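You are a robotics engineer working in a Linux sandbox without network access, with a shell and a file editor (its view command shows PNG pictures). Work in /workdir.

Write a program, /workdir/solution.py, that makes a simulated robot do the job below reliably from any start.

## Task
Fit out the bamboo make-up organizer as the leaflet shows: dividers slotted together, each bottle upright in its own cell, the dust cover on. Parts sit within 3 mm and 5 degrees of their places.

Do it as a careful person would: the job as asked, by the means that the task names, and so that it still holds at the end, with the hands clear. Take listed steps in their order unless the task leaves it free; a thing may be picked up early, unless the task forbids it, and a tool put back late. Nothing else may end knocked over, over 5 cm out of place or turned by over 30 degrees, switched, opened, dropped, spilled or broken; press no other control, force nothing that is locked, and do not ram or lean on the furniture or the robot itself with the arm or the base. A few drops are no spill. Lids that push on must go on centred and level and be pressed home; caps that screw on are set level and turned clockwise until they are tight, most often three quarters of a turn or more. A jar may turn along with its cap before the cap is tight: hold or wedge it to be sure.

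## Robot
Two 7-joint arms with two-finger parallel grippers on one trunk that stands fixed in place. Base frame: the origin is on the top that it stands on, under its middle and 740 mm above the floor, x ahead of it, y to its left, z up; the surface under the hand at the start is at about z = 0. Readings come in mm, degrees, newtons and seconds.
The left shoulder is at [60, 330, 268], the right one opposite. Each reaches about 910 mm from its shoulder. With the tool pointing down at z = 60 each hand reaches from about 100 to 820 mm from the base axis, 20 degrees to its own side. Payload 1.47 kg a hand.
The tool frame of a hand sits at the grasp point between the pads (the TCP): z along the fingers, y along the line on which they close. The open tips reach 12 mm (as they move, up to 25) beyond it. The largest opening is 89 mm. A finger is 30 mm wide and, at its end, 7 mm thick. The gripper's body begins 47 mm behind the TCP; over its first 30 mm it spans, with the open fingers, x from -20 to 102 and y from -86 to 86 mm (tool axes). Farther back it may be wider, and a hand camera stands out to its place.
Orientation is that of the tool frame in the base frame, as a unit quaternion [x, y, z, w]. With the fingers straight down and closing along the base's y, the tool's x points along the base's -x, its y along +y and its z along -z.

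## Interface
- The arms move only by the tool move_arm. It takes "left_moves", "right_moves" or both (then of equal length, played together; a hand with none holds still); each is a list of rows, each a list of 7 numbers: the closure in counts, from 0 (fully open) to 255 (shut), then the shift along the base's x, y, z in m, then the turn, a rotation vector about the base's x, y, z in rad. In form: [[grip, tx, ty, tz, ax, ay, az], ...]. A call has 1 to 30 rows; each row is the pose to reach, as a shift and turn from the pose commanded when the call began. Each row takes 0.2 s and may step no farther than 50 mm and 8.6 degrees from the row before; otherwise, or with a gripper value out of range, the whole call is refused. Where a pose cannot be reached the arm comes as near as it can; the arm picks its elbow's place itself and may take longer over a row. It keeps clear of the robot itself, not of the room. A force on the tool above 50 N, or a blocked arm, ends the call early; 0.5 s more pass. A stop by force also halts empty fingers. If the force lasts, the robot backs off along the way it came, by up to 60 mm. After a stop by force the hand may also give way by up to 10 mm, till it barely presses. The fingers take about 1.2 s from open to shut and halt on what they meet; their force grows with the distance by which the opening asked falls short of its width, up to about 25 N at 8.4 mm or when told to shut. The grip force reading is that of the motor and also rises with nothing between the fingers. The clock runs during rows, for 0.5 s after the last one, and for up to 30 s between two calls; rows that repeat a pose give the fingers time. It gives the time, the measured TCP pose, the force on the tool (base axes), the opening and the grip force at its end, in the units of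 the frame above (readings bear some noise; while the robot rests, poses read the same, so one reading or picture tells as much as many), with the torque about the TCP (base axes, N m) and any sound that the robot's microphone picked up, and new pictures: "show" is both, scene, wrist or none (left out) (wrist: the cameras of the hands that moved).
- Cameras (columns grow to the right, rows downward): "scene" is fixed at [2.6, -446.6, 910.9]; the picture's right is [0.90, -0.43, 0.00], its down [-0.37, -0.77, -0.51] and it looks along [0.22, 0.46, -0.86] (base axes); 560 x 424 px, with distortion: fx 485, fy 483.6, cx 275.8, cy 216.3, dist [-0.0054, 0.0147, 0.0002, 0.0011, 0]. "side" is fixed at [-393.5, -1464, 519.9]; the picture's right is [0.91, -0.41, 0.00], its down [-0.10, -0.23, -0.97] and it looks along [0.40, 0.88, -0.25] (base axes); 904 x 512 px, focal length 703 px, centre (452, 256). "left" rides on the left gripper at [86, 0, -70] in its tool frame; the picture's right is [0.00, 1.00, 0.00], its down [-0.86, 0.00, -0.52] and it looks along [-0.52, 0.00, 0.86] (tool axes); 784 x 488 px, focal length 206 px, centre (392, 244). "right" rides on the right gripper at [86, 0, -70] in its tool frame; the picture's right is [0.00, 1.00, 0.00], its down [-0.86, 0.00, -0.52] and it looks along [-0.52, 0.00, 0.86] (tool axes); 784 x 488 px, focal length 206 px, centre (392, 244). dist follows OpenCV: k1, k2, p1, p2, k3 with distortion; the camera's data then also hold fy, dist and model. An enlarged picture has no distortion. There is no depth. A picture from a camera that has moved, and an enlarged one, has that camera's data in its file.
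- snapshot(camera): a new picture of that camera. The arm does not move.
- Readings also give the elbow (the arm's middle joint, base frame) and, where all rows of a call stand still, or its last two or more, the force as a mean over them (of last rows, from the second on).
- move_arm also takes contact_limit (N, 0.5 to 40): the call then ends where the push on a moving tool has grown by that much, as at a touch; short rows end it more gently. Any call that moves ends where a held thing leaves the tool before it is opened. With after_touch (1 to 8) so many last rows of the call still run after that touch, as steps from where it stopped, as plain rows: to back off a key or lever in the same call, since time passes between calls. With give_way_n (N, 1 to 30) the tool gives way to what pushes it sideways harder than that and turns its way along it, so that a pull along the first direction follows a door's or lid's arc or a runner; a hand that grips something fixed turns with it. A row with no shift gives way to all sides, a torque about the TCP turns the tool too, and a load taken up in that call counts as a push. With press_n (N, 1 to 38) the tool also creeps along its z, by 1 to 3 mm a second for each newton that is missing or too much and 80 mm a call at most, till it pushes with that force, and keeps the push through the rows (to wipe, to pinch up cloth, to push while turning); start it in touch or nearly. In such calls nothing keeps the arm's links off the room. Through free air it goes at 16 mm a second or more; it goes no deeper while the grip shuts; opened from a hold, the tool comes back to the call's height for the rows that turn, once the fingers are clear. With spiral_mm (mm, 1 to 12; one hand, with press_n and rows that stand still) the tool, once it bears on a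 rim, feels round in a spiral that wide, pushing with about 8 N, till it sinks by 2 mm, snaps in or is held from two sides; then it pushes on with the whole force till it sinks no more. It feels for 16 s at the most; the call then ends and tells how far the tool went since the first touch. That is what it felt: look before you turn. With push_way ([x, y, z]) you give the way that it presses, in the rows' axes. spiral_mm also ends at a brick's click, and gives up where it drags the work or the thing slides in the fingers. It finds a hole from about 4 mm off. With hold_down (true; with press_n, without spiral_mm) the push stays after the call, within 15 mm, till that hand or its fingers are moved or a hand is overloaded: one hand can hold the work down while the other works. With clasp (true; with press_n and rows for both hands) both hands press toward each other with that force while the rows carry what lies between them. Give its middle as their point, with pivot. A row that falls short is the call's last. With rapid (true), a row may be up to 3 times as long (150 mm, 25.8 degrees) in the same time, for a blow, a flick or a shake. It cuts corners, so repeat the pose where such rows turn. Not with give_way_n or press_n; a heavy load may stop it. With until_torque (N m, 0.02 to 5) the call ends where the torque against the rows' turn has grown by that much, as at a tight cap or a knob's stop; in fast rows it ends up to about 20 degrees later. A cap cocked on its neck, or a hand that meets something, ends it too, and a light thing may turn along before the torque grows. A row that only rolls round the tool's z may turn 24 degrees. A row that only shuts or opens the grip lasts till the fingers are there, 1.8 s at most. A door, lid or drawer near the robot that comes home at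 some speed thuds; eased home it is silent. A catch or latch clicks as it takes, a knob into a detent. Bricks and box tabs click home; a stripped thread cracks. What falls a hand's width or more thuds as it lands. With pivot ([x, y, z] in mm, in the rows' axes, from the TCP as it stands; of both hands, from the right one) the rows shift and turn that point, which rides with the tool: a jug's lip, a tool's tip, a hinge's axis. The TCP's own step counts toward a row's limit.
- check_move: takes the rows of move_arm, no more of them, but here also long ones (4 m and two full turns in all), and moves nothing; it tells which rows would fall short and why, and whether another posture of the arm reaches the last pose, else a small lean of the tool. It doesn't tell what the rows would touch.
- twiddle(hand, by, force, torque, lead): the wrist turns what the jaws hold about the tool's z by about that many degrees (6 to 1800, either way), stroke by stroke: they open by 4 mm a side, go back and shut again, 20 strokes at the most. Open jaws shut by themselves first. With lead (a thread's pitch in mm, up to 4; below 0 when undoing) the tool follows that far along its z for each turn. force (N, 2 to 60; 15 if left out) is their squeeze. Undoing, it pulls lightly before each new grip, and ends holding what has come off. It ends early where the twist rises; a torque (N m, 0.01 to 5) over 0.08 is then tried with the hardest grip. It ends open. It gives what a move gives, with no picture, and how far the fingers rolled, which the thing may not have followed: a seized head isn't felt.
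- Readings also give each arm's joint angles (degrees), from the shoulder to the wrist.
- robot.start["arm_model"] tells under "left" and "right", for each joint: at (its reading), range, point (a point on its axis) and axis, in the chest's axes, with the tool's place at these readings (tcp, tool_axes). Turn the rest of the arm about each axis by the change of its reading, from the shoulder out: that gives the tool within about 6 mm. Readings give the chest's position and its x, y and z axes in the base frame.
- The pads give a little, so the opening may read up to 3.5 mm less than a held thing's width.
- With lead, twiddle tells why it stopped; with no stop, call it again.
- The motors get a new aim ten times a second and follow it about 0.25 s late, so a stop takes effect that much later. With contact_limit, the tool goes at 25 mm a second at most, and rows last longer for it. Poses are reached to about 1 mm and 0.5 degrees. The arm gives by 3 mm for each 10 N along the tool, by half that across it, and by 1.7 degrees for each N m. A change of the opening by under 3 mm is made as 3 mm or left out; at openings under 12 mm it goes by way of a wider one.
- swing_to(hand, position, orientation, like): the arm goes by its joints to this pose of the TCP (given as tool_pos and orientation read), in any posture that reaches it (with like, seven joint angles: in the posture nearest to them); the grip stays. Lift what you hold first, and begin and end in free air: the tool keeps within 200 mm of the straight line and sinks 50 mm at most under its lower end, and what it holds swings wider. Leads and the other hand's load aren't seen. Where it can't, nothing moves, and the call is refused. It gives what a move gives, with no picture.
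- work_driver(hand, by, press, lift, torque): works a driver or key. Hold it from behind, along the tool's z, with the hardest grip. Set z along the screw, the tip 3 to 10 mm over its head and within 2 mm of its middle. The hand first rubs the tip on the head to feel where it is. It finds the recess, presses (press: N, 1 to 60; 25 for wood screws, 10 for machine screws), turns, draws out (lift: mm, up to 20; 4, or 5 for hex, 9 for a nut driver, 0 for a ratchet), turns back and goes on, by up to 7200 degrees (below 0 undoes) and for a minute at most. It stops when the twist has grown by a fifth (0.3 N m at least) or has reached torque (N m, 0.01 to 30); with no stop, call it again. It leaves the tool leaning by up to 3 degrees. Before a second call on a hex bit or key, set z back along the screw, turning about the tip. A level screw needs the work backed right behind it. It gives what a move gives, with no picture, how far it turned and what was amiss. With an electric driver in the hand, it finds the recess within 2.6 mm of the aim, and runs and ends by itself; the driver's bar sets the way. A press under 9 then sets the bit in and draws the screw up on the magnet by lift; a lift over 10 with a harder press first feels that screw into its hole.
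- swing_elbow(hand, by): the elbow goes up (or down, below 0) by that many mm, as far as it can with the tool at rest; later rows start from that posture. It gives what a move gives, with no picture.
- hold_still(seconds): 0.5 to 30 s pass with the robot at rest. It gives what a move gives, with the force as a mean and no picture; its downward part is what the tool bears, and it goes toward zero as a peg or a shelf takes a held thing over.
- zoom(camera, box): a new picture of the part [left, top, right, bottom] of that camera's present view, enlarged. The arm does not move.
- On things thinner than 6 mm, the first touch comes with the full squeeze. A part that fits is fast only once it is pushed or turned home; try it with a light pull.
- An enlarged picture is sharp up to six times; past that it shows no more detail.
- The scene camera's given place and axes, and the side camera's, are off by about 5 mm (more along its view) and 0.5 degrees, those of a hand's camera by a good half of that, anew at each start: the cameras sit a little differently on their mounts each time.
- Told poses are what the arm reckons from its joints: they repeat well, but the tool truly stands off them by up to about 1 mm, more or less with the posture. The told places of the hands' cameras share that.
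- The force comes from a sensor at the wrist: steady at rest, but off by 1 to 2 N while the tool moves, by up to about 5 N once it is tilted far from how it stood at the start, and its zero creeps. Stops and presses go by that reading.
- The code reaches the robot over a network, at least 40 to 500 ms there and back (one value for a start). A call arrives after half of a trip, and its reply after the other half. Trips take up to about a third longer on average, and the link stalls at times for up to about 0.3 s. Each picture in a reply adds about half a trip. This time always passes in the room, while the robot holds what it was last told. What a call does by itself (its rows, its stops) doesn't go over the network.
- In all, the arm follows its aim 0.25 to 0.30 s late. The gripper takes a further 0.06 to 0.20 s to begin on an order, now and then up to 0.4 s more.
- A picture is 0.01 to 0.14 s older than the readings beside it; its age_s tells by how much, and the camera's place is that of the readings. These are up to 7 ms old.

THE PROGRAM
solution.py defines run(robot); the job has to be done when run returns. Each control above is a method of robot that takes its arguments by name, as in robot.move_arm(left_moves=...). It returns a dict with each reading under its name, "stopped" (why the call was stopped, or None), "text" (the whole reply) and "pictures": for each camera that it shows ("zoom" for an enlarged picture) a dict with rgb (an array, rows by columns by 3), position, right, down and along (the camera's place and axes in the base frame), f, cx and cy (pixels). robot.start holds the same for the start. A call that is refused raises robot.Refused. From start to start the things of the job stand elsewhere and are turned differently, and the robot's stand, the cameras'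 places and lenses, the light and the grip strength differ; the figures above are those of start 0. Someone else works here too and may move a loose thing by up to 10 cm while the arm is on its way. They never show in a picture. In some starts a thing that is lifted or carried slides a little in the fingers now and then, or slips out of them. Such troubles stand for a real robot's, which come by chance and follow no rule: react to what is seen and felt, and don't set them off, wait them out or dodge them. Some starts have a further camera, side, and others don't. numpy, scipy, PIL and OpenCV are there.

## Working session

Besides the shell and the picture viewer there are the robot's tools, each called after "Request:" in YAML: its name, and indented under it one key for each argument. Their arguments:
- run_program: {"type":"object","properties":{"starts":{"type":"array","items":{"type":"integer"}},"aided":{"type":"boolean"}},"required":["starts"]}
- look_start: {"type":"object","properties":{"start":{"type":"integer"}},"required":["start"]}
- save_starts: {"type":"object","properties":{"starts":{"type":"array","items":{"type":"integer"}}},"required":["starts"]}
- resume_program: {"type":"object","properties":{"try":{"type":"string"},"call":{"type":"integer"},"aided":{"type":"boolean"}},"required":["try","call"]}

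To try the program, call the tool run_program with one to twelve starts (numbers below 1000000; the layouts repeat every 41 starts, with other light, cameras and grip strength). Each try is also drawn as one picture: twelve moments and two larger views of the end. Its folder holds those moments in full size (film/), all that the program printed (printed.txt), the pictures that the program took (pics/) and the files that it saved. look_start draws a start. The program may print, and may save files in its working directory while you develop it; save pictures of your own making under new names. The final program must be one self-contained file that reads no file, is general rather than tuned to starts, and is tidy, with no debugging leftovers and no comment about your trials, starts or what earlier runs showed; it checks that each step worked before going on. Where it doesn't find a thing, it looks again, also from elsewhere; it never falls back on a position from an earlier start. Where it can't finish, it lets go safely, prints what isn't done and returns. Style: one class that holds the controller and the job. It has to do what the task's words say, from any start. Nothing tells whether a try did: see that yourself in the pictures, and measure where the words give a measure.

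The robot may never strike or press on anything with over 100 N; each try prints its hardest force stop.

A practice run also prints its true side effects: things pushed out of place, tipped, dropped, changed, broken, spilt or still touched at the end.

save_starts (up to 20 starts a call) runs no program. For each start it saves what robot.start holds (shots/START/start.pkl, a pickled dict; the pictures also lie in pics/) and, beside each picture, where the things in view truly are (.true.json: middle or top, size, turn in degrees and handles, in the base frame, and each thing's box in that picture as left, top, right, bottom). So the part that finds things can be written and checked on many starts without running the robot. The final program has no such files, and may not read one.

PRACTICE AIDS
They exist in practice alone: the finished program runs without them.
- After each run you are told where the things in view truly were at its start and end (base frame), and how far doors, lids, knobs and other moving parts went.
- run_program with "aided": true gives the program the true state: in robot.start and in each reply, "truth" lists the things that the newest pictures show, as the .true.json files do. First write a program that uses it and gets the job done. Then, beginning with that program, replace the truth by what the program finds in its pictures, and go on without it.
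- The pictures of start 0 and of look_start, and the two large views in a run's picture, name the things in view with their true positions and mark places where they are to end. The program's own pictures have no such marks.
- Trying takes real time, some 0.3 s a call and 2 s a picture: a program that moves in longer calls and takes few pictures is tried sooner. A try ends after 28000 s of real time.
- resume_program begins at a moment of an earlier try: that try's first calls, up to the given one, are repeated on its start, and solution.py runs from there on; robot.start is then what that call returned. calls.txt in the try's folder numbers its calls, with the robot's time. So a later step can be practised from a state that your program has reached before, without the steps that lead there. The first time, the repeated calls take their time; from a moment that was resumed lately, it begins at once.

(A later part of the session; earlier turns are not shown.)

```bash
cd /workdir; for s in 317 143 144; do echo == $s; grep -h "landed\|true study\|\] study" runs/048_start$s/log.txt | sed 's/ \+/ /g; s/\.0\b//g' | cut -c1-130 | awk '/\] study/{s=$(NF-1); next} {print $0, (/true study/? "score " s:"")}' | grep -v "true study.*tilt 0 0.00" ; done
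```

```text
== 317
[ 494|c351|v70] landed cream foundation from [188. 163. 70.] [([227, 190, 12], -125, 90, [0, 24])] 
[ 501|c357|v72] true study [ 0.13 -0.28 0. ] yaw 9.43 tilt 90 90.00 score 0.76
[ 700|c482|v90] landed beige foundation from [188. 179. 73.] [([215, 246, 12], -134, 90, [0, 24])] 
[ 708|c488|v92] true study [ 0.33 -0.64 0. ] yaw -11.67 tilt 90 90.00 score 0.72
[ 885|c598|v110] landed brown foundation from [ 388. -223. 59.] [([315, -340, 12], 118, 90, [0, 24])] 
[ 893|c604|v112] true study [0.33 0.13 0.96] yaw 74.35 tilt 90 88.75 score 0.55
[1042|c702|v130] landed pink lacquer from [405. -68. 44.] [([453, -51, 20], -92, 90, [0, 39])] 
[1051|c708|v132] true study [0.75 0.67 0.5 ] yaw 0.10 tilt 90 90.00 score 0.76
[1122|c753|v137] true study [0.1 0.66 0.5 ] yaw -0.09 tilt 90 90.00 score 0.79
[1280|c855|v155] landed red lacquer from [ 197. -133. 46.] [([188, -141, 38], 70, 15, [0, 76])] 
[1290|c861|v157] true study [0.7 0.87 0. ] yaw -0.87 tilt 15 15.36 score 0.73
[1372|c918|v170] landed purple lacquer from [ 383. -223. 89.] [([406, -289, 20], -15, 90, [0, 39])] 
[1379|c924|v172] true study [-0.14 0.65 0.5 ] yaw -0.50 tilt 90 90.00 score 0.68
[1541|c1028|v190] landed blue serum from [ 406. -153. 62.] [([463, -153, 19], -89, 91, [-6, 44])] 
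[1548|c1034|v192] true study [ 1.02 -0.7 -0.5 ] yaw 0.50 tilt 91 90.00 score 0.68
[1682|c1144|v210] landed orange serum from [ 205. -159. 99.] [([118, -161, 19], 88, 91, [-9, 47])] 
[1695|c1159|v212] true study [ 0.72 1.29 -1.11] yaw -0.03 tilt 91 91.62 score 0.74
[1764|c1198|v214] true study [ 0.72 1.19 -1.11] yaw -0.03 tilt 91 91.62 score 0.76
[1948|c1322|v232] landed green serum from [ 275. -222. 55.] [([279, -236, 39], 127, 0, [0, 77])] 
== 143
[ 538|c353|v70] landed cream foundation from [223. 304. 76.] [([210, 219, 12], 82, 90, [0, 24])] 
[ 548|c359|v72] true study [ 0.59 0.84 -0. ] yaw -4.38 tilt 90 90.00 score 0.73
[ 762|c479|v90] landed beige foundation from [305. 230. 55.] [([333, 285, 12], 116, 90, [0, 24])] 
[ 772|c485|v92] true study [-0.36 -0.27 -0. ] yaw 21.71 tilt 90 90.00 score 0.58
[ 944|c589|v110] landed brown foundation from [257. 109. 97.] [([199, 86, 12], 27, 90, [0, 24])] 
[1045|c615|v115] true study [0.36 0.92 0.97] yaw 67.18 tilt 90 88.84 score 0.55
[1149|c668|v120] true study [-0.5 0.19 0.99] yaw 83.00 tilt 90 89.57 score 0.54
[1386|c799|v138] landed pink lacquer from [414. 54. 59.] [([429, 11, 20], -147, 90, [0, 39])] 
[1395|c805|v140] true study [ 0.41 0.33 -0.56] yaw 0.21 tilt 90 90.16 score 0.76
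[1457|c834|v145] landed purple lacquer from [258. 128. 59.] [([210, 124, 20], -67, 90, [0, 39])] 
[1560|c860|v150] true study [-0.02 -1.03 2.05] yaw 2.47 tilt 90 94.41 score 0.60
[1579|c866|v152] true study [ 0.46 0.53 -0.56] yaw -0.07 tilt 90 90.16 score 0.77
[1785|c976|v170] landed red lacquer from [466. 81. 74.] [([533, 64, 20], 90, 90, [0, 39])] 
[1794|c982|v172] true study [0.38 0.22 0.5 ] yaw 0.11 tilt 90 90.00 score 0.73
[1863|c1023|v177] true study [0.19 0.06 0.5 ] yaw 0.44 tilt 90 90.00 score 0.76
[2039|c1117|v193] true study [ 0.01 -1.14 2.05] yaw 2.36 tilt 90 94.41 score 0.61
[2123|c1164|v198] true study [-1.13 -0.61 1.4 ] yaw 0.54 tilt 90 89.14 score 0.63
[2340|c1280|v216] landed blue serum from [259. 68. 58.] [([205, 61, 19], 98, 91, [-9, 47])] 
[2348|c1286|v218] true study [-0.43 0.04 -0.5 ] yaw 0.49 tilt 91 90.00 score 0.73
[2419|c1329|v223] true study [ 0.27 -0.47 -0.5 ] yaw 0.16 tilt 91 90.00 score 0.77
[2595|c1438|v241] landed orange serum from [465. 171. 56.] [([467, 172, 39], -31, 0, [0, 77])] 
[2691|c1505|v256] landed green serum from [463. 104. 68.] [([526, 112, 19], 96, 91, [-7, 46])] 
[2699|c1511|v258] true study [ 0.62 -0.09 -0.5 ] yaw 0.49 tilt 91 90.00 score 0.72
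[2786|c1562|v263] true study [ 0.33 -1.05 -0.5 ] yaw 0.30 tilt 91 90.00 score 0.67
== 144
[ 545|c367|v70] landed cream foundation from [266. 226. 62.] [([267, 283, 20], 167, 90, [0, 39])] 
[ 554|c373|v72] true study [-0.82 -0.66 0.5 ] yaw 0.02 tilt 90 90.00 score 0.70
[ 733|c480|v90] landed beige foundation from [213. 37. 48.] [([218, 16, 37], 132, 0, [0, 74])] 
[ 762|c492|v92] true study [ 0.79 0.31 -0.16] yaw -0.40 tilt 0 0.53 score 0.65
[ 858|c555|v105] landed brown foundation from [394. 123. 77.] [([470, 115, 20], -119, 90, [0, 39])] 
[ 867|c561|v107] true study [ 1. -0.29 0.27] yaw -0.64 tilt 90 86.73 score 0.57
[1023|c663|v125] landed pink lacquer from [393. 159. 86.] [([475, 112, 20], -78, 90, [0, 39])] 
[1032|c669|v127] true study [-0.4 -1.05 0.36] yaw -0.40 tilt 90 88.80 score 0.78
[1099|c712|v132] true study [-0.07 -0.8 -0.47] yaw -0.75 tilt 90 88.80 score 0.79
[1149|c740|v138] true study [ 0.02 -1.12 0.5 ] yaw -0.31 tilt 90 90.00 score 0.77
[1218|c783|v143] true study [-0.61 -0.9 0.5 ] yaw 0.19 tilt 90 90.00 score 0.77
[1264|c808|v149] true study [-0.29 -1.45 0.5 ] yaw -0.36 tilt 90 90.00 score 0.77
[1331|c850|v154] true study [ 0.15 -1.17 0.5 ] yaw -0.59 tilt 90 90.00 score 0.77
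[1399|c892|v159] true study [-0.02 -1.57 0.5 ] yaw -0.06 tilt 90 90.00 score 0.77
[1467|c934|v164] true study [-0.74 -1.1 0.5 ] yaw -0.14 tilt 90 90.00 score 0.77
[1534|c976|v169] true study [-0.89 -1.25 0.5 ] yaw -0.93 tilt 90 90.00 score 0.76
[1601|c1018|v174] true study [ 0.09 -0.92 0.5 ] yaw 0.18 tilt 90 90.00 score 0.77
[1671|c1062|v179] true study [-0.56 -0.58 0.5 ] yaw 0.08 tilt 90 90.00 score 0.77
```

```bash
cd /workdir; awk -F'[][|]' '$2>=1023 && $2<=1335' runs/048_start144/log.txt | grep -v "check:\|recheck\|study" | sed 's/ \+/ /g' | cut -c1-190; echo; for s in 317 143; do grep "plan \(pink\|red\|purple\)" runs/048_start$s/log.txt | cut -c1-110; done
```

```text
[1023|c663|v125] landed pink lacquer from [393. 159. 86.] [([475.0, 112.0, 20.0], -78.0, 90, [0.0, 39.0])]
[1023|c663|v125] find pink lacquer 0.87 [439.96 105.35 19.5 62.69 78.67 78.67]
[1046|c673|v127] plan pink lacquer left spot 0.12 tilt 0.00 rolls 41.19 35.37 room 6.79 6.22
[1065|c685|v129] grip 30.80 [ 66. 23. -37. 131. 25. 33. 23.]
[1065|c686|v130] load 0.53 [ 0.01 0.59 0.04 -0.02 -0.09 0.06]
[1065|c686|v130] true lying [475.0, 112.0, 20.0] [473.9 111.95 19.63] tilt 90 88.68
[1089|c704|v130] ease left -0.9 -0.9:-0.9,-1.6,5.4
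[1114|c716|v132] plan pink lacquer left spot 0.12 tilt 0.00 rolls 35.73 35.73 room 7.62 6.22
[1134|c728|v134] grip 30.80 [ 24. 16. -0. 135. -0. 29. 36.]
[1134|c729|v135] load 0.52 [ 0.12 0.28 -0.01 -0.01 -0.26 0.24]
[1134|c729|v135] true lying [481.0, 160.0, 20.0] [480.97 159.46 20.52] tilt 90 88.60
[1137|c731|v135] LOSE pink lacquer [446.01 152.29 99.76] {'name': 'pink nail lacquer bottle', 'centre': [481.0, 161.0, 20.0], 'size': [31.0, 39.0, 70.0], 'yaw': -62.0, 'tilt': 90, 'foot_top_
[1137|c731|v135] DROP left None [-0.69 -0.57 0.23 -0. 0. -0. ] 0.00 [ 0.4 -0.2 -0.1]
[1140|c734|v136] find pink lacquer 0.73 [449.51 143.93 19.5 52.9 90.19 90.19]
[1164|c744|v138] plan pink lacquer left spot 0.00 tilt 0.00 rolls 51.58 51.63 room 7.40 6.00
[1181|c754|v140] grip 30.80 [ 25. 16. -1. 134. 1. 30. 51.]
[1181|c755|v141] load 0.53 [-0.4 0.67 0.34 0.05 1.17 0.17]
[1181|c755|v141] true lying [481.0, 160.0, 20.0] [480.16 159.92 19.43] tilt 90 88.85
[1208|c775|v141] ease left -0.1 -0.1:-0.2,-0.0,3.2
[1233|c787|v143] plan pink lacquer left spot 0.00 tilt -0.00 rolls 52.13 52.14 room 7.40 6.00
[1249|c796|v145] grip 30.80 [ 29. 16. -5. 134. 3. 30. 50.]
[1249|c797|v146] load 0.53 [-0.1 0.7 0.27 0.05 0.95 0.03]
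[1249|c797|v146] true lying [481.0, 160.0, 20.0] [479.97 159.3 19.47] tilt 90 88.91
[1252|c799|v146] LOSE pink lacquer [449.78 142.3 95.91] {'name': 'pink nail lacquer bottle', 'centre': [481.0, 161.0, 20.0], 'size': [31.0, 39.0, 70.0], 'yaw': -65.0, 'tilt': 90, 'foot_top_z
[1252|c799|v146] DROP left None [ 0.33 0.42 4.09 0. 0. -0. ] 0.00 [ 0.4 -0.6 -0.1]
[1256|c802|v147] find pink lacquer 0.78 [448.07 145.78 19.5 54.91 88.01 88.01]
[1279|c812|v149] plan pink lacquer left spot 0.00 tilt 0.00 rolls 48.58 48.63 room 7.40 6.00
[1293|c820|v151] grip 30.80 [ 32. 16. -8. 135. 5. 29. 45.]
[1293|c821|v152] load 0.53 [-0.31 0.64 0.33 0.05 1.12 -0.17]
[1293|c821|v152] true lying [480.0, 161.0, 20.0] [479.56 160.28 19.44] tilt 90 88.84
[1321|c842|v152] ease left -0.0 -0.0:0.1,-0.4,1.6 -0.0:-0.6,-1.1,5.8

[1016|c683|v126] plan pink lacquer right spot 0.00 tilt 0.00 rolls 68.31 12.79 room 55.00 7.75
[1066|c712|v132] plan pink lacquer right spot 0.00 tilt -0.00 rolls -38.31 -32.60 room 7.40 6.00
[1134|c756|v137] plan pink lacquer right spot 0.00 tilt -35.00 rolls -22.28 65.83 room 7.15 4.71
[1206|c798|v142] plan pink lacquer right spot -0.00 tilt 0.00 rolls -51.44 42.79 room 55.00 14.58
[1253|c835|v151] plan red lacquer right spot 0.00 tilt 0.00 rolls -31.03 19.74 room 31.48 8.10
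[1304|c864|v157] plan red lacquer right spot 5.20 tilt 3.35 rolls 16.49 42.85 room 22.01 15.56
[1346|c900|v166] plan purple lacquer right spot 5.02 tilt -12.00 rolls -7.77 34.97 room 55.00 11.16
[1392|c927|v172] plan purple lacquer right spot 0.00 tilt 58.00 rolls 111.80 65.19 room 9.78 55.00
[1471|c973|v177] plan purple lacquer right spot 0.00 tilt 0.00 rolls -21.00 40.10 room 55.00 10.85
[1355|c778|v134] plan pink lacquer left spot 0.00 tilt -0.00 rolls 34.47 -46.17 room 13.52 14.60
[1422|c810|v140] plan purple lacquer left spot 0.00 tilt 0.00 rolls 0.07 11.08 room 23.44 45.99
[1604|c873|v152] plan pink lacquer right spot 0.02 tilt -35.00 rolls -84.10 78.18 room 6.61 4.71
[1687|c917|v157] plan pink lacquer right spot -0.00 tilt -0.00 rolls -39.28 33.54 room 55.00 14.60
[1749|c957|v166] plan red lacquer left spot 0.00 tilt 0.00 rolls -24.14 -22.34 room 43.99 8.79
[1808|c986|v172] plan red lacquer left spot 0.00 tilt 0.00 rolls 29.95 26.88 room 7.40 6.00
[1876|c1026|v177] plan red lacquer left spot 0.00 tilt -35.00 rolls 18.88 -53.12 room 7.15 4.71
[1967|c1072|v182] plan red lacquer right spot 0.00 tilt -0.00 rolls -29.42 37.93 room 55.00 15.77
[2057|c1121|v193] plan purple lacquer left spot 0.29 tilt -0.00 rolls 71.74 65.59 room 4.61 9.23
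[2135|c1167|v198] plan purple lacquer left spot -0.20 tilt -35.00 rolls -96.47 -51.58 room 5.65 4.72
[2240|c1221|v203] plan purple lacquer left spot 0.00 tilt -0.00 rolls 54.73 -56.98 room 55.00 15.35
```

```bash
cd /workdir; awk -F'[][|]' '$2>=1149 && $2<=1165' runs/048_start144/log.txt | sed 's/ \+/ /g' | cut -c1-190; cat dev/c36.py | head -30
```

```text
[1149|c740|v138] study 0.77 2
[1149|c740|v138] true study [ 0.02 -1.12 0.5 ] yaw -0.31 tilt 90 90.00
[1164|c744|v138] plan pink lacquer left spot 0.00 tilt 0.00 rolls 51.58 51.63 room 7.40 6.00
from c20 import *
import itertools
V=load_run('041_start135'); v=V[37]; J=job_at(v); p=J.parts[1]; p.pose=None
t=S.raised(v.tool,50); cl=J.cloud()
print('tool',t[:3,3],t[:3,2],[(dz,round(float(J.room(S.raised(t,dz),0,cl)),1),round(float(J.room(S.raised(t,dz),88,cl)),1)) for dz in(-50,-20,0,20,40,80,120)])
V=load_run('041_start114'); J=job_at(V[92])
for h in J.hands: h.parked=False; h.tool=None
p=J.parts[3]; cloud=J.cloud(p); rows=[]
print(S.carry(p.pose,p.shape.middle),p.pose[:3,2])
for c,pinch,w in itertools.chain(J.pinches(p),J.edge_pinches(p)):
    t=p.pose@pinch; way=[t]+J.line(t,J.hover(t,p),25)
    st=[float(round(J.strain(h,t),1)) for h in J.hands]
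    rows.append((float(round(min(J.room(x,w+11,cloud) for x in way),1)),st,int(pinch[0,3]),round(np.degrees(np.arccos(np.clip(-t[2,2],-1,1)))),w))
for f in (lambda r:r[4]==5, lambda r:r[4]==5 and min(r[1])<99, lambda r:r[4]>5 and min(r[1])<99): print(sorted(filter(f,rows),key=lambda r:-r[0])[:4])
```

```bash
cd /workdir && ls dev dev/src && wc -l dev/src/*.py
```

```text
dev:
build.py
c1.py
c10.py
c11.py
c12.py
c13.py
c14.py
c15.py
c16.py
c2.py
c20.py
c21.py
c22.py
c23.py
c24.py
c25.py
c26.py
c27.py
c28.py
c29.py
c3.py
c30.py
c31.py
c32.py
c33.py
c34.py
c35.py
c36.py
c37.py
c38.py
c4.py
c5.py
c6.py
c7.py
c8.py
c9.py
check.py
debug.py
e1.py
e2.py
e3.py
e4.py
e5.py
ed.py
final_033.py
final_046.py
g1.py
g2.py
g3.py
g4.py
geo.py
inj.py
inj2.py
inj3.py
inj4.py
inj5.py
inj6.py
inj7.py
inj8.py
lg.sh
lint.py
load.py
mkresume.py
mont.py
pics.py
s1.py
seg.sh
show.py
src
src_015
src_020
src_023
src_026
src_027
src_030
src_032
src_037
src_043
src_046
stats.py
truth.pkl
x1.py
x2.py
x3.py
x4.py
x5.py
xbase.py

dev/src:
a_geometry.py
b_things.py
c_vision.py
d_control.py
e_find.py
f_job.py
  192 dev/src/a_geometry.py
  123 dev/src/b_things.py
  340 dev/src/c_vision.py
  323 dev/src/d_control.py
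  360 dev/src/e_find.py
  477 dev/src/f_job.py
 1815 total
```

```bash
cd /workdir && cat dev/src/f_job.py
```

```text
    # ------------------------------------------------------------ planning a transfer

    @staticmethod
    def edge_pinches(part):
        """The ways to take a lying divider by its edges.

        If it slopes, the hand may slope less or stay upright; closing on a steep one stands it on its edge.
        """
        face_up = frame(part.shape.middle) @ spin('x', -90 * np.sign(part.pose[2, 1]))
        slope, end = np.degrees(np.arcsin((part.pose @ face_up)[2, 1])), part.shape.box[1, 0] - 3
        skews = {0, slope.clip(-14, 14), slope} if abs(slope) > 10 else {0}
        for spot, side, skew, depth, heading, tilt in itertools.product(
                (end, 57, 45, 30, 15), (-1, 1), skews, (5, 1.3), (0, 180), (0, 20, -20)):
            sunk = depth + (min(abs(skew), 40) - abs(tilt)) / 4
            tips = frame((side * spot, 0, 0)) @ spin('x', -skew) @ frame((0, 0, -sunk))
            yield (abs(spot - 45) / 15 + (depth < 5) + abs(skew) / 10 + abs(tilt) / 6,
                   face_up @ tips @ pointing_down(heading, tilt) @ frame((0, 0, -tip_reach(30))),
                   30 if abs(skew) < 20 else 28.5)

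    def pinches(self, part):
        """The ways to pinch a part, as (cost, tool pose in the part's frame, width between the fingers).

        A bottle that lies may also be taken by its body: at a slant that lets the hand stand it up, or from above.
        """
        thin, middle = part.kind == 'divider', frame(part.shape.middle)
        if thin and abs(part.pose[2, 2]) < 0.9:
            yield from self.edge_pinches(part)
        if lies_flat(part):
            return
        upper_end = middle @ spin('x', 180 * (thin and part.pose[2, 2] < 0)) @ inv(middle)
        headings, tilts = range(0, 360, 180 if thin else 15), (0, -12, 12, -22, 22, -32, 32)
        for spot, higher, heading, tilt in itertools.product(part.spots, (0, 5) if thin else [0], headings, tilts):
            tips = frame((spot, 0, part.tip + higher + 15 * abs(np.sin(np.radians(tilt)))))
            pinch = upper_end @ tips @ pointing_down(heading, tilt) @ frame((0, 0, -tip_reach(part.width)))
            lean = np.degrees(np.arccos(np.clip(-(part.pose @ pinch)[2, 2], -1, 1)))
            if lean < 62:
                yield (lean + abs(tilt) + abs(spot)) / 10 + higher / 2.5, pinch, part.width
        if abs(part.pose[2, 2]) < 0.3:
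            ground = carry(part.pose, part.shape.cloud)[:, 2].min()
            ground = max(ground, RIM) if lies_over(self.tray, part.pose[:3, 3]) else ground
            ways = [(14, 180 * (tilt > 0), tilt) for tilt in (-30, -25, -35, 60, 55, 65)]
            for spot, turn, tilt in ways + list(itertools.product((22, 12, 3), (0, 180), (0, 15, -15))):
                tips = (*carry(part.pose, (0, 0, spot))[:2], ground + 3 + 15 * abs(np.sin(np.radians(tilt))))
                tool = frame(tips) @ pointing_down(bearing(part.pose[:3, 2]) + turn, tilt)
                pinch = inv(part.pose) @ tool @ frame((0, 0, -tip_reach(0)))
                yield abs(tilt) / 30 + abs(spot - 22) / 10, pinch, 2 * part.shape.box[1, abs(pinch[:2, 1]).argmax()]

    @staticmethod
    def hover(tool, part):
        """The tool, drawn back along its own axis till its tips are clear of the part and of all bottles."""
        height = 135 if part.kind == 'cover' else 105
        return tool @ frame((0, 0, -max(height + 25 - tool[2, 3], 30) / -tool[2, 2]))

    def plans(self, part, goals, pinches):
        """Ways to take a part to one of the goals, with room for the hand at both ends.

        The easiest come first, and those like the ones that have failed come late.
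        """
        queue, cloud = [], self.cloud(part)
        for hand, (cost, pinch, width) in itertools.product(self.hands, pinches):
            take = Record(tool=part.pose @ pinch, opening=width + (11 if part.kind == 'divider' else 16), room=None)
            cost += self.strain(hand, take.tool) + 0.3 * hand.parked
            cost += sum(1 + 3 * (norm(untwist(inv(pinch) @ other.pinch)) < 40)
                        for other in part.failed if other.hand is hand)
            for goal in goals if cost < np.inf else ():
                put = Record(tool=goal @ pinch, opening=width + 9, room=None)
                total = cost + self.strain(hand, put.tool) \
                    + abs(self.roll(hand, take.tool) - self.roll(hand, put.tool)) / 200
                if total < np.inf and put.tool[2, 2] < -0.4:
                    heapq.heappush(queue, (total, len(queue), Record(hand=hand, pinch=pinch, width=width, take=take,
                                                                    put=put, goal=goal)))
        while queue:
            cost, order, plan = heapq.heappop(queue)
            if plan.put.room is None:
                for end in (plan.take, plan.put):
                    if end.room is None:
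                        way = [end.tool] + self.line(end.tool, self.hover(end.tool, part), 25)
                        end.room = min(self.room(tool, end.opening, cloud) for tool in way)
                heapq.heappush(queue, (cost + max(8 - min(plan.take.room, plan.put.room), 0) / 3, order, plan))
            elif min(plan.take.room, plan.put.room) > 2:
                yield plan

    def plan(self, part, goals, pinches=None):
        """The easiest way to take the part to a goal that the arm can follow from end to end, with some slack."""
        def with_slack(tool):
            return [frame(tool[:3, 3], (spin('z', yaw) @ tool)[:3, :3]) for yaw in (7, -7, 0)]

        for hand in self.hands:
            if not hand.parked:
                self.raise_elbow(hand)
        everything, cloud = self.cloud(), self.cloud(part)
        for plan in itertools.islice(self.plans(part, goals, pinches or self.pinches(part)), 120):
            hand, take, put = plan.hand, plan.take.tool, plan.put.tool
            hover = self.hover(take, part)
            up, over = raised(take, CARRY_HEIGHT - part.pose[2, 3]), raised(put, max(CARRY_HEIGHT - plan.goal[2, 3], 0))
            if not self.make_way_for(hand):
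                continue
            there = next(self.routes(hand, hand.tool, hover, plan.take.opening, everything), None)
            there = there and thinned(there, 8) + with_slack(take)
            if not (there and self.in_reach(hand, there)):
                plan.take.room = 0
                continue
            back = next(self.routes(hand, up, over, plan.width, cloud, (part.shape, inv(plan.pinch))), None)
            if back and self.in_reach(hand, there + [up] + thinned(back, 12) + with_slack(put)
                                      + [self.hover(put, part)]):
                self.say('plan', part.name, hand.name, 'spot', plan.pinch[0, 3], 'tilt',
                         np.degrees(np.arcsin(take[2, 0])), 'rolls', self.roll(hand, take),
                         self.roll(hand, put), 'room', plan.take.room, plan.put.room)
                return plan
        return None

    def seats(self, part):
        return [self.tray.pose @ part.seat @ spin('z', yaw) for yaw in range(0, 360, part.period or 45)]

    def free_spots(self, part, stance):
        """Poses for the part to rest in, the same way up as in the stance, on free stretches of the table."""
        places, stance = block(range(180, 561, 20), range(-460, 461, 20), [0]), grounded(part.shape, stance)
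        size = norm(carry(stance, part.shape.corners)[:, :2], axis=1).max()
        gaps = KDTree(self.cloud(part)[:, :2]).query(places[:, :2])[0] - size
        merit = np.minimum(gaps, 80) - norm(places - self.tray.pose[:3, 3], axis=1) / 8
        merit[(gaps < 15) | ~within(self.table, places, size + 40)] = -np.inf
        spots = []
        while len(spots) < 5 and merit.max() > -np.inf:
            spots.append(places[merit.argmax()])
            merit[norm(places - spots[-1], axis=1) < 90] = -np.inf
        return [level(*spot[:2], yaw) @ stance for spot in spots for yaw in range(0, 360, 45)]

    # ------------------------------------------------------------ picking and placing

    def aim(self, hand, part, pinch):
        """Looks at a part at rest; gives how far it is, in mm or degrees, from where it was thought to be."""
        before = part.pose @ pinch
        seen = [self.holder, *self.racked()] if part.rack_row is not None else [part]
        if not self.recheck(part, self.look(hand, *seen)):
            self.lose(part)
            return np.inf
        if not part.period and stands(part.pose):
            part.pose = frame(part.pose[:3, 3], (before @ inv(pinch))[:3, :3])
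        change = untwist(inv(before) @ part.pose @ pinch)
        return max(norm(change[:3]), norm(change[3:]))

    def pick(self, part, plan):
        """Takes aim from above, looks once more between the fingers, then grips the part and lifts it."""
        hand, jaws = plan.hand, plan.take.opening
        for _ in range(3):
            if not self.travel(hand, self.hover(part.pose @ plan.pinch, part), jaws):
                return
            if not 5 < self.aim(hand, part, plan.pinch) < np.inf:
                break
        if part.pose is None or self.room(part.pose @ plan.pinch, jaws, self.cloud(part)) < 1:
            return
        take = part.pose @ plan.pinch
        if self.slide(hand, self.hover(take, part)) and self.feel(hand, take) and self.settle(hand, take, 0.6) \
                and self.aim(hand, part, plan.pinch) < 4:
            self.set_fingers(hand, 0)
            off_centre = (inv(hand.tool) @ part.pose @ plan.pinch)[:3, 3] * (1, 0, 1)
            hand.width, hand.hold = plan.width, frame(off_centre) @ inv(plan.pinch)
            self.say('grip', hand.gap, np.array(hand.joints).round())
            if self.holds(hand):
                hand.load, part.pose, part.rack_row, part.done = part, hand.tool @ hand.hold, None, False
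                self.measure_load(hand, slid=0)
                part.origin = part.pose
                self.lift(hand)
                return
            if hand.gap < 1:
                part.rack_row = None
                self.lose(part)
        self.say('not gripped', self.reading['stopped'])
        self.set_fingers(hand, jaws)
        self.slide(hand, self.hover(hand.tool, part))

    def lift(self, hand):
        return self.slide(hand, raised(hand.tool, CARRY_HEIGHT - hand.load.pose[2, 3]), 20)

    def measure_load(self, hand, slid=12):
        """Refines how the load sits in the fingers, where it may have slid down by up to so much.

        It may then also have turned, and a bottle may have swung. A divider is seen edge-on, so that its sliding
        only shows when it is lowered.
        """
        part, view, others = hand.load, self.look(hand, hand.load, margin=8), self.things(hand.load)
        axes = spin('z', heading_of(hand.tool))[:3, :3]
        yaws = range(-6, 7, 2) if part.kind == 'cover' else [0]
        if part.kind == 'divider':
            shifts, freedom = block([0], (-1, 0, 1), [0]), (0, 0.7, 0.15, 0.3, 0.3, 0.5)
        elif not slid:
            shifts, freedom = block(range(-4, 5), (-1, 0, 1), [0]), (2, 0.7, 0.15, 0.5, 1, 4)
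        else:
            shifts, freedom = block([0], (-1, 0, 1), range(-slid, 3)), (0.5, 0.7, 2, 0.5, 1, 4)
        guesses = [part.pose @ spin('z', yaw) for yaw in yaws]
        score, pose = best_fit(part.shape, guesses, [view], others, shifts @ axes.T, 1, freedom, axes)
        if part.kind in COLOURS and slid:
            guesses = [hand.tool @ spin('y', angle) @ hand.hold for angle in (-10, -5, 0, 5, 10)]
            shifts = block(range(-8, 9), [0], range(-slid, 4))
            swung = best_fit(part.shape, guesses, [view], others, shifts @ axes.T, 1, (2, 0.7, 2, 0.5, 3, 4), axes)
            score, pose = max((score, pose), (swung[0] - 0.1, swung[1]), key=first_of)
        self.say('load', score, untwist(inv(hand.tool) @ pose @ inv(hand.hold)))
        if score > 0.35:
            part.pose, hand.hold = pose, inv(hand.tool) @ pose

    def ease_down(self, hand, bottom, rest):
        """Lowers the load in short steps, giving way sideways, till it comes to rest or stays stuck."""
        snags = 0
        while hand.tool[2, 3] > bottom - 3 and snags < 5:
            push = hand.force - rest
            self.trace(hand, bottom, push)
            if push[2] > 2.5 and hand.tool[2, 3] < bottom + 1.5:
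                return
            snags += push[2] > 2.5
            aside = 0.22 * push[:2] * (norm(push[:2]) > 0.7)
            step = frame((*aside.clip(-0.7, 0.7), 0.3 if push[2] > 2.5 else -1.4))
            if not self.play(hand, [step @ hand.tool] * 2):
                return

    def hook_over(self, hand, seat):
        """Gets the cover's edge over the tray: one corner first, drawn against the walls, then the rest."""
        def tool(lean, out, depth):
            corner = np.array([72.0, 84.0, 0.0])
            tipped = twist(np.r_[corner + (out, out, RIM - FLOOR - depth), -3.8 * lean, 4.4 * lean, 0])
            return self.tray.pose @ seat @ tipped @ frame(-corner) @ inv(hand.hold)

        stages = (1, 4, -5), (1, 4, 7), (1, -3, 7), (0, -3, 8), (0, -0.5, 15)
        if not (self.slide(hand, tool(1, 4, -9)) and self.slide(hand, tool(*stages[0]))):
            return False
        rest = hand.force
        for start, end in zip(stages, stages[1:]):
            for step in np.linspace(start, end, 6)[1:]:
                if not self.play(hand, [tool(*step)] * 2) or hand.force[2] - rest[2] > 3.5:
                    return False
            self.say('  hook', step, (hand.force - rest) @ (self.tray.pose @ seat)[:3, :3])
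        return True

    def release(self, hand):
        part, hand.load = hand.load, None
        self.set_fingers(hand, hand.width + 9)
        self.slide(hand, self.hover(hand.tool, part), 20)

    def set_down(self, hand, goal):
        """Carries the load to where it can rest, and lets go of it there."""
        part, end = hand.load, goal @ inv(hand.hold)
        if self.travel(hand, raised(end, CARRY_HEIGHT - goal[2, 3])) and self.in_reach(hand, self.line(hand.tool, end)):
            rest = hand.force
            if self.feel(hand, raised(end, 14)) and self.settle(hand, raised(end, 14)):
                self.ease_down(hand, end[2, 3], rest)
            if hand.load:
                self.release(hand)
                part.pose = frame((*part.pose[:2, 3], goal[2, 3]), goal[:3, :3])

    def line_up(self, hand, seat):
        """Carries the load to just over a seat in the tray, taking aim from pictures; tells whether it got there."""
        back = 12 if hand.load.kind == 'divider' else 0
        for go, height, offset in ((self.travel, CARRY_HEIGHT, 0), (self.feel, RIM + 9, back)):
            if not (go(hand, self.tool_over(hand, seat, height, offset)) and self.recheck_tray(hand)):
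                return False
            self.measure_load(hand)
            if not self.slide(hand, self.tool_over(hand, seat, height, back - offset)):
                return False
        return True

    def tool_over(self, hand, seat, height, back=0):
        """The tool pose that has the load's foot at this height over a seat, or drawn back from it."""
        tool = raised(self.tray.pose @ seat @ inv(hand.hold), height - FLOOR)
        return frame(-back * unit(heading_of(tool))) @ tool

    def insert(self, hand, seat):
        """Lowers the load into its seat, and lets go if it went in."""
        part, rest = hand.load, hand.force
        if part.kind == 'cover':
            entered = self.hook_over(hand, seat)
        else:
            entry = self.tool_over(hand, seat, RIM + 3 if part.kind == 'divider' else FLOOR + 5)
            entered = self.feel(hand, entry) and self.settle(hand, entry)
        if entered:
            self.ease_down(hand, self.tool_over(hand, seat, FLOOR)[2, 3], rest)
        if hand.load and part.pose[2, 3] < FLOOR + (5 if part.kind == 'cover' else 12):
            self.release(hand)

    def place(self, hand, seat):
        """Tries to put the load into its seat. A snag shifts a divider or the cover in the grip, which ends the try."""
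        for _ in range(3):
            lined_up = self.line_up(hand, seat)
            if lined_up:
                self.insert(hand, seat)
            if hand.load:
                self.say('NOT PLACED', lined_up, self.reading['stopped'], hand.load.pose[2, 3])
                self.lift(hand)
            if not hand.load or lined_up and hand.load.kind not in COLOURS:
                return
            self.raise_elbow(hand)
            if not self.recheck_tray(hand):
                self.say('TRAY LOST')
                self.look_around(self.find_tray, self.tray.pose)
            if not hand.load:
                return

    def hand_over(self, giver, plan):
        """Passes a divider that is held by its edges to the other hand, which takes its faces and stands it up."""
        part, taker = giver.load, next(hand for hand in self.hands if hand is not giver)
        if not self.travel(giver, plan.goal @ inv(giver.hold)):
            return
        held_at = plan.pinch[0, 3]
        grasp = frame((held_at - np.copysign(60, held_at), 0, part.tip + tip_reach(part.width)))
        pinch = min((grasp @ pointing_down(heading) for heading in (0, 180)),
                    key=lambda pinch: self.strain(taker, part.pose @ pinch))
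        take, drawn_back = part.pose @ pinch, frame((0, 0, -60))
        if not self.cross(taker, take @ drawn_back, 25):
            return
        if self.feel(taker, take) and self.settle(taker, take, 0.6):
            self.set_fingers(taker, 0)
            taker.width, taker.hold = part.width, inv(pinch)
            self.say('HANDOVER', taker.gap, giver.gap, taker.force, giver.force)
            if self.holds(taker):
                taker.load, giver.load = part, None
        empty = giver if taker.load else taker
        self.set_fingers(empty, 44)
        self.slide(empty, empty.tool @ drawn_back)
        for goal in sorted(self.free_spots(part, np.eye(4)), key=lambda goal: self.strain(taker, goal @ pinch))[:8]:
            if taker.load and self.room(goal @ pinch, 20, self.cloud(part)) > 8:
                self.set_down(taker, goal)

    def interim_plan(self, part):
        """A way to stand a part up on a free spot or to hand it over, or else to lay it where there is more room.

        A divider that is upside down is let go at a slant, so that it comes to lie flat.
        """
        if lies_flat(part):
            goals = [frame(MEETING_PLACE) @ spin('x', lean) @ spin('z', yaw) for lean in (45, -45) for yaw in (0, 180)]
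            plan = self.plan(part, goals, [way for way in self.pinches(part) if abs(way[1][1, 2]) > 0.96])
        else:
            plan = self.plan(part, self.free_spots(part, np.eye(4)))
        stance = spin('x', 150) if part.kind == 'divider' and part.pose[2, 2] < -0.9 else part.pose
        return plan or not stands(part.pose) and self.plan(part, self.free_spots(part, stance))

    def clear_around(self, part):
        """Moves the nearest of the parts that crowd this one to a free spot."""
        near = KDTree(carry(part.pose, part.shape.cloud)[:, :2])
        gaps = [(near.query(carry(other.pose, other.shape.cloud)[:, :2])[0].min(), other)
                for other in self.parts if other is not part and not other.done and other.pose is not None]
        for gap, other in sorted(gaps, key=first_of):
            plan = gap < 70 and self.interim_plan(other)
            if plan:
                self.say('CLEAR', other.name)
                self.carry_out(other, plan)
                self.inspect(other)
                return

    def prefer_twin(self, part):
        """Lets a part that lies trade places with one just like it that still stands ready."""
        for twin in self.parts:
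            if twin.shape is part.shape and not twin.done and stands(twin.pose) and not stands(part.pose):
                self.say('TWIN', part.name)
                for key in ('pose', 'rack_row', 'failed'):
                    vars(part)[key], vars(twin)[key] = vars(twin)[key], vars(part)[key]

    def transfer(self, part):
        """One try at bringing a part to its seat; one that lies or is hard to get at first goes to a free spot."""
        plan = stands(part.pose) and self.plan(part, self.seats(part)) or self.interim_plan(part)
        if plan:
            self.carry_out(part, plan)
        else:
            self.say('NO PLAN', part.name)
            self.clear_around(part)

    def carry_out(self, part, plan):
        """Picks a part and takes it to the plan's goal, or else back to where it was."""
        hand, seat = plan.hand, inv(self.tray.pose) @ plan.goal
        self.pick(part, plan)
        if not hand.load:
            if part.pose is not None:
                self.say('NOT PICKED', part.name)
                part.failed.append(plan)
        elif plan.goal[2, 3] > CARRY_HEIGHT:
            self.hand_over(hand, plan)
        elif lies_over(self.tray, plan.goal[:3, 3]):
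            self.place(hand, seat)
        else:
            self.set_down(hand, plan.goal)
        if hand.load:
            self.say('PUT BACK', part.name)
            part.failed.append(plan)
            self.set_down(hand, part.origin)
        if any(hand.load for hand in self.hands):
            raise RuntimeError(f'the {part.name} could not be carried on')

    # ------------------------------------------------------------ the job

    def seated(self, part, views):
        """Whether the views show the part well within its place; its pose is noted as seen."""
        seat = min(self.seats(part), key=lambda pose: norm(untwist(inv(pose) @ part.pose)[3:]))
        form, guesses, shifts, freedom = part.shape, [part.pose, seat], disc(3, 1), (3, 3, 1, 1, 1, 4)
        if part.kind == 'divider':
            guesses = [seat @ spin('y', pitch) for pitch in range(-4, 5, 2)]
            shifts, freedom = block([0], (-1, 0, 1), range(13)) @ seat[:3, :3].T, (0.3, 0.7, 1, 1, 1, 0.5)
        elif part.kind == 'cover':
            form, freedom = KNOB, (3, 3, 1, 0, 0, 0)
        score, pose = best_fit(form, guesses, views, self.things(part), shifts, 1, freedom, seat[:3, :3])
        off = untwist(inv(seat) @ pose)
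        self.say('seated', score, off)
        if score > 0.42:
            part.pose = pose
        return score > 0.42 and norm(off[:3]) < 2.3 and norm(off[3:] * (1, 1, part.period > 0)) < 3

    def near_seat(self, part, reach):
        return stands(part.pose) and norm(part.pose[:2, 3] - self.seats(part)[0][:2, 3]) < reach

    def in_place(self, part):
        """Whether close views show the part in its place. A divider's height shows only in views from both sides."""
        if not self.near_seat(part, 12):
            return False
        seat, views = self.seats(part)[0], []
        hand = min(self.hands, key=lambda hand: norm(hand.tool[:3, 3] - seat[:3, 3]))
        above = raised(frame(hand.tool[:3, 3]) @ pointing_down(heading_of(hand.tool)), 15)
        sideways = (seat if part.kind == 'divider' else above)[:3, 1]
        for asides in ((80, -80), (45, -45)) if part.kind == 'divider' else ((0,), (60,), (-60,)):
            for aside in asides:
                stop = frame(aside * sideways) @ above
                if not aside or self.room(stop, hand.opening, self.cloud()) > 12 and self.travel(hand, stop):
                    self.recheck_tray(hand)
                    views.append(self.look(hand, part, margin=10))
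            if views and self.seated(part, views):
                return True
        self.say('NOT SEATED', part.name)
        return False

    def install(self, part):
        """Brings a part to its place, with new tries till it is seen there."""
        for tries in range(MAX_TRIES + 1):
            self.locate()
            part.done = self.in_place(part)
            if part.done:
                return
            if tries == MAX_TRIES:
                raise RuntimeError(f'the {part.name} would not go into its place')
            if part.kind == 'cover' and not lies_over(self.tray, part.pose[:3, 3], 60):
                self.review()
            if tries or not stands(part.pose):
                self.inspect(part)
                self.prefer_twin(part)
            self.transfer(part)

    def review(self):
        """Makes sure that the bottles are still in place, and puts right those that are not."""
        for hand in self.hands_for(self.tray.pose[:3, 3]):
            if self.look_down_at(hand, self.tray.pose[:2, 3], 200, (0, 50, -50, 100, -100)):
                self.recheck_tray(hand)
                view = self.look(hand, self.tray)
                for part in [part for part in self.parts if part.kind in COLOURS and not self.seated(part, [view])]:
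                    self.say('REVIEW', part.name)
                    self.install(part)
                return

    def withdraw(self, hand):
        """Sets down whatever the hand still holds on what lies beneath it, and parks the hand."""
        if hand.load:
            self.feel(hand, raised(hand.tool, -carry(hand.load.pose, hand.load.shape.corners)[:, 2].min() - 2), 3)
        if hand.load:
            self.release(hand)
        if self.leaflet.pose is not None:
            self.park(hand)

    def say(self, *words):
        pass

    def run(self):
        """Does the job. Whatever stops it, the hands let go and draw back."""
        try:
            self.take_stock()
            for part in self.parts:
                self.install(part)
        except Exception as trouble:
            print(f'Stopped: {trouble}. Not done:', ', '.join(part.name for part in self.parts if not part.done))
        for hand in sorted(self.hands, key=lambda hand: not hand.load):
            self.withdraw(hand)


def run(robot):
    OrganizerJob(robot).run()
```

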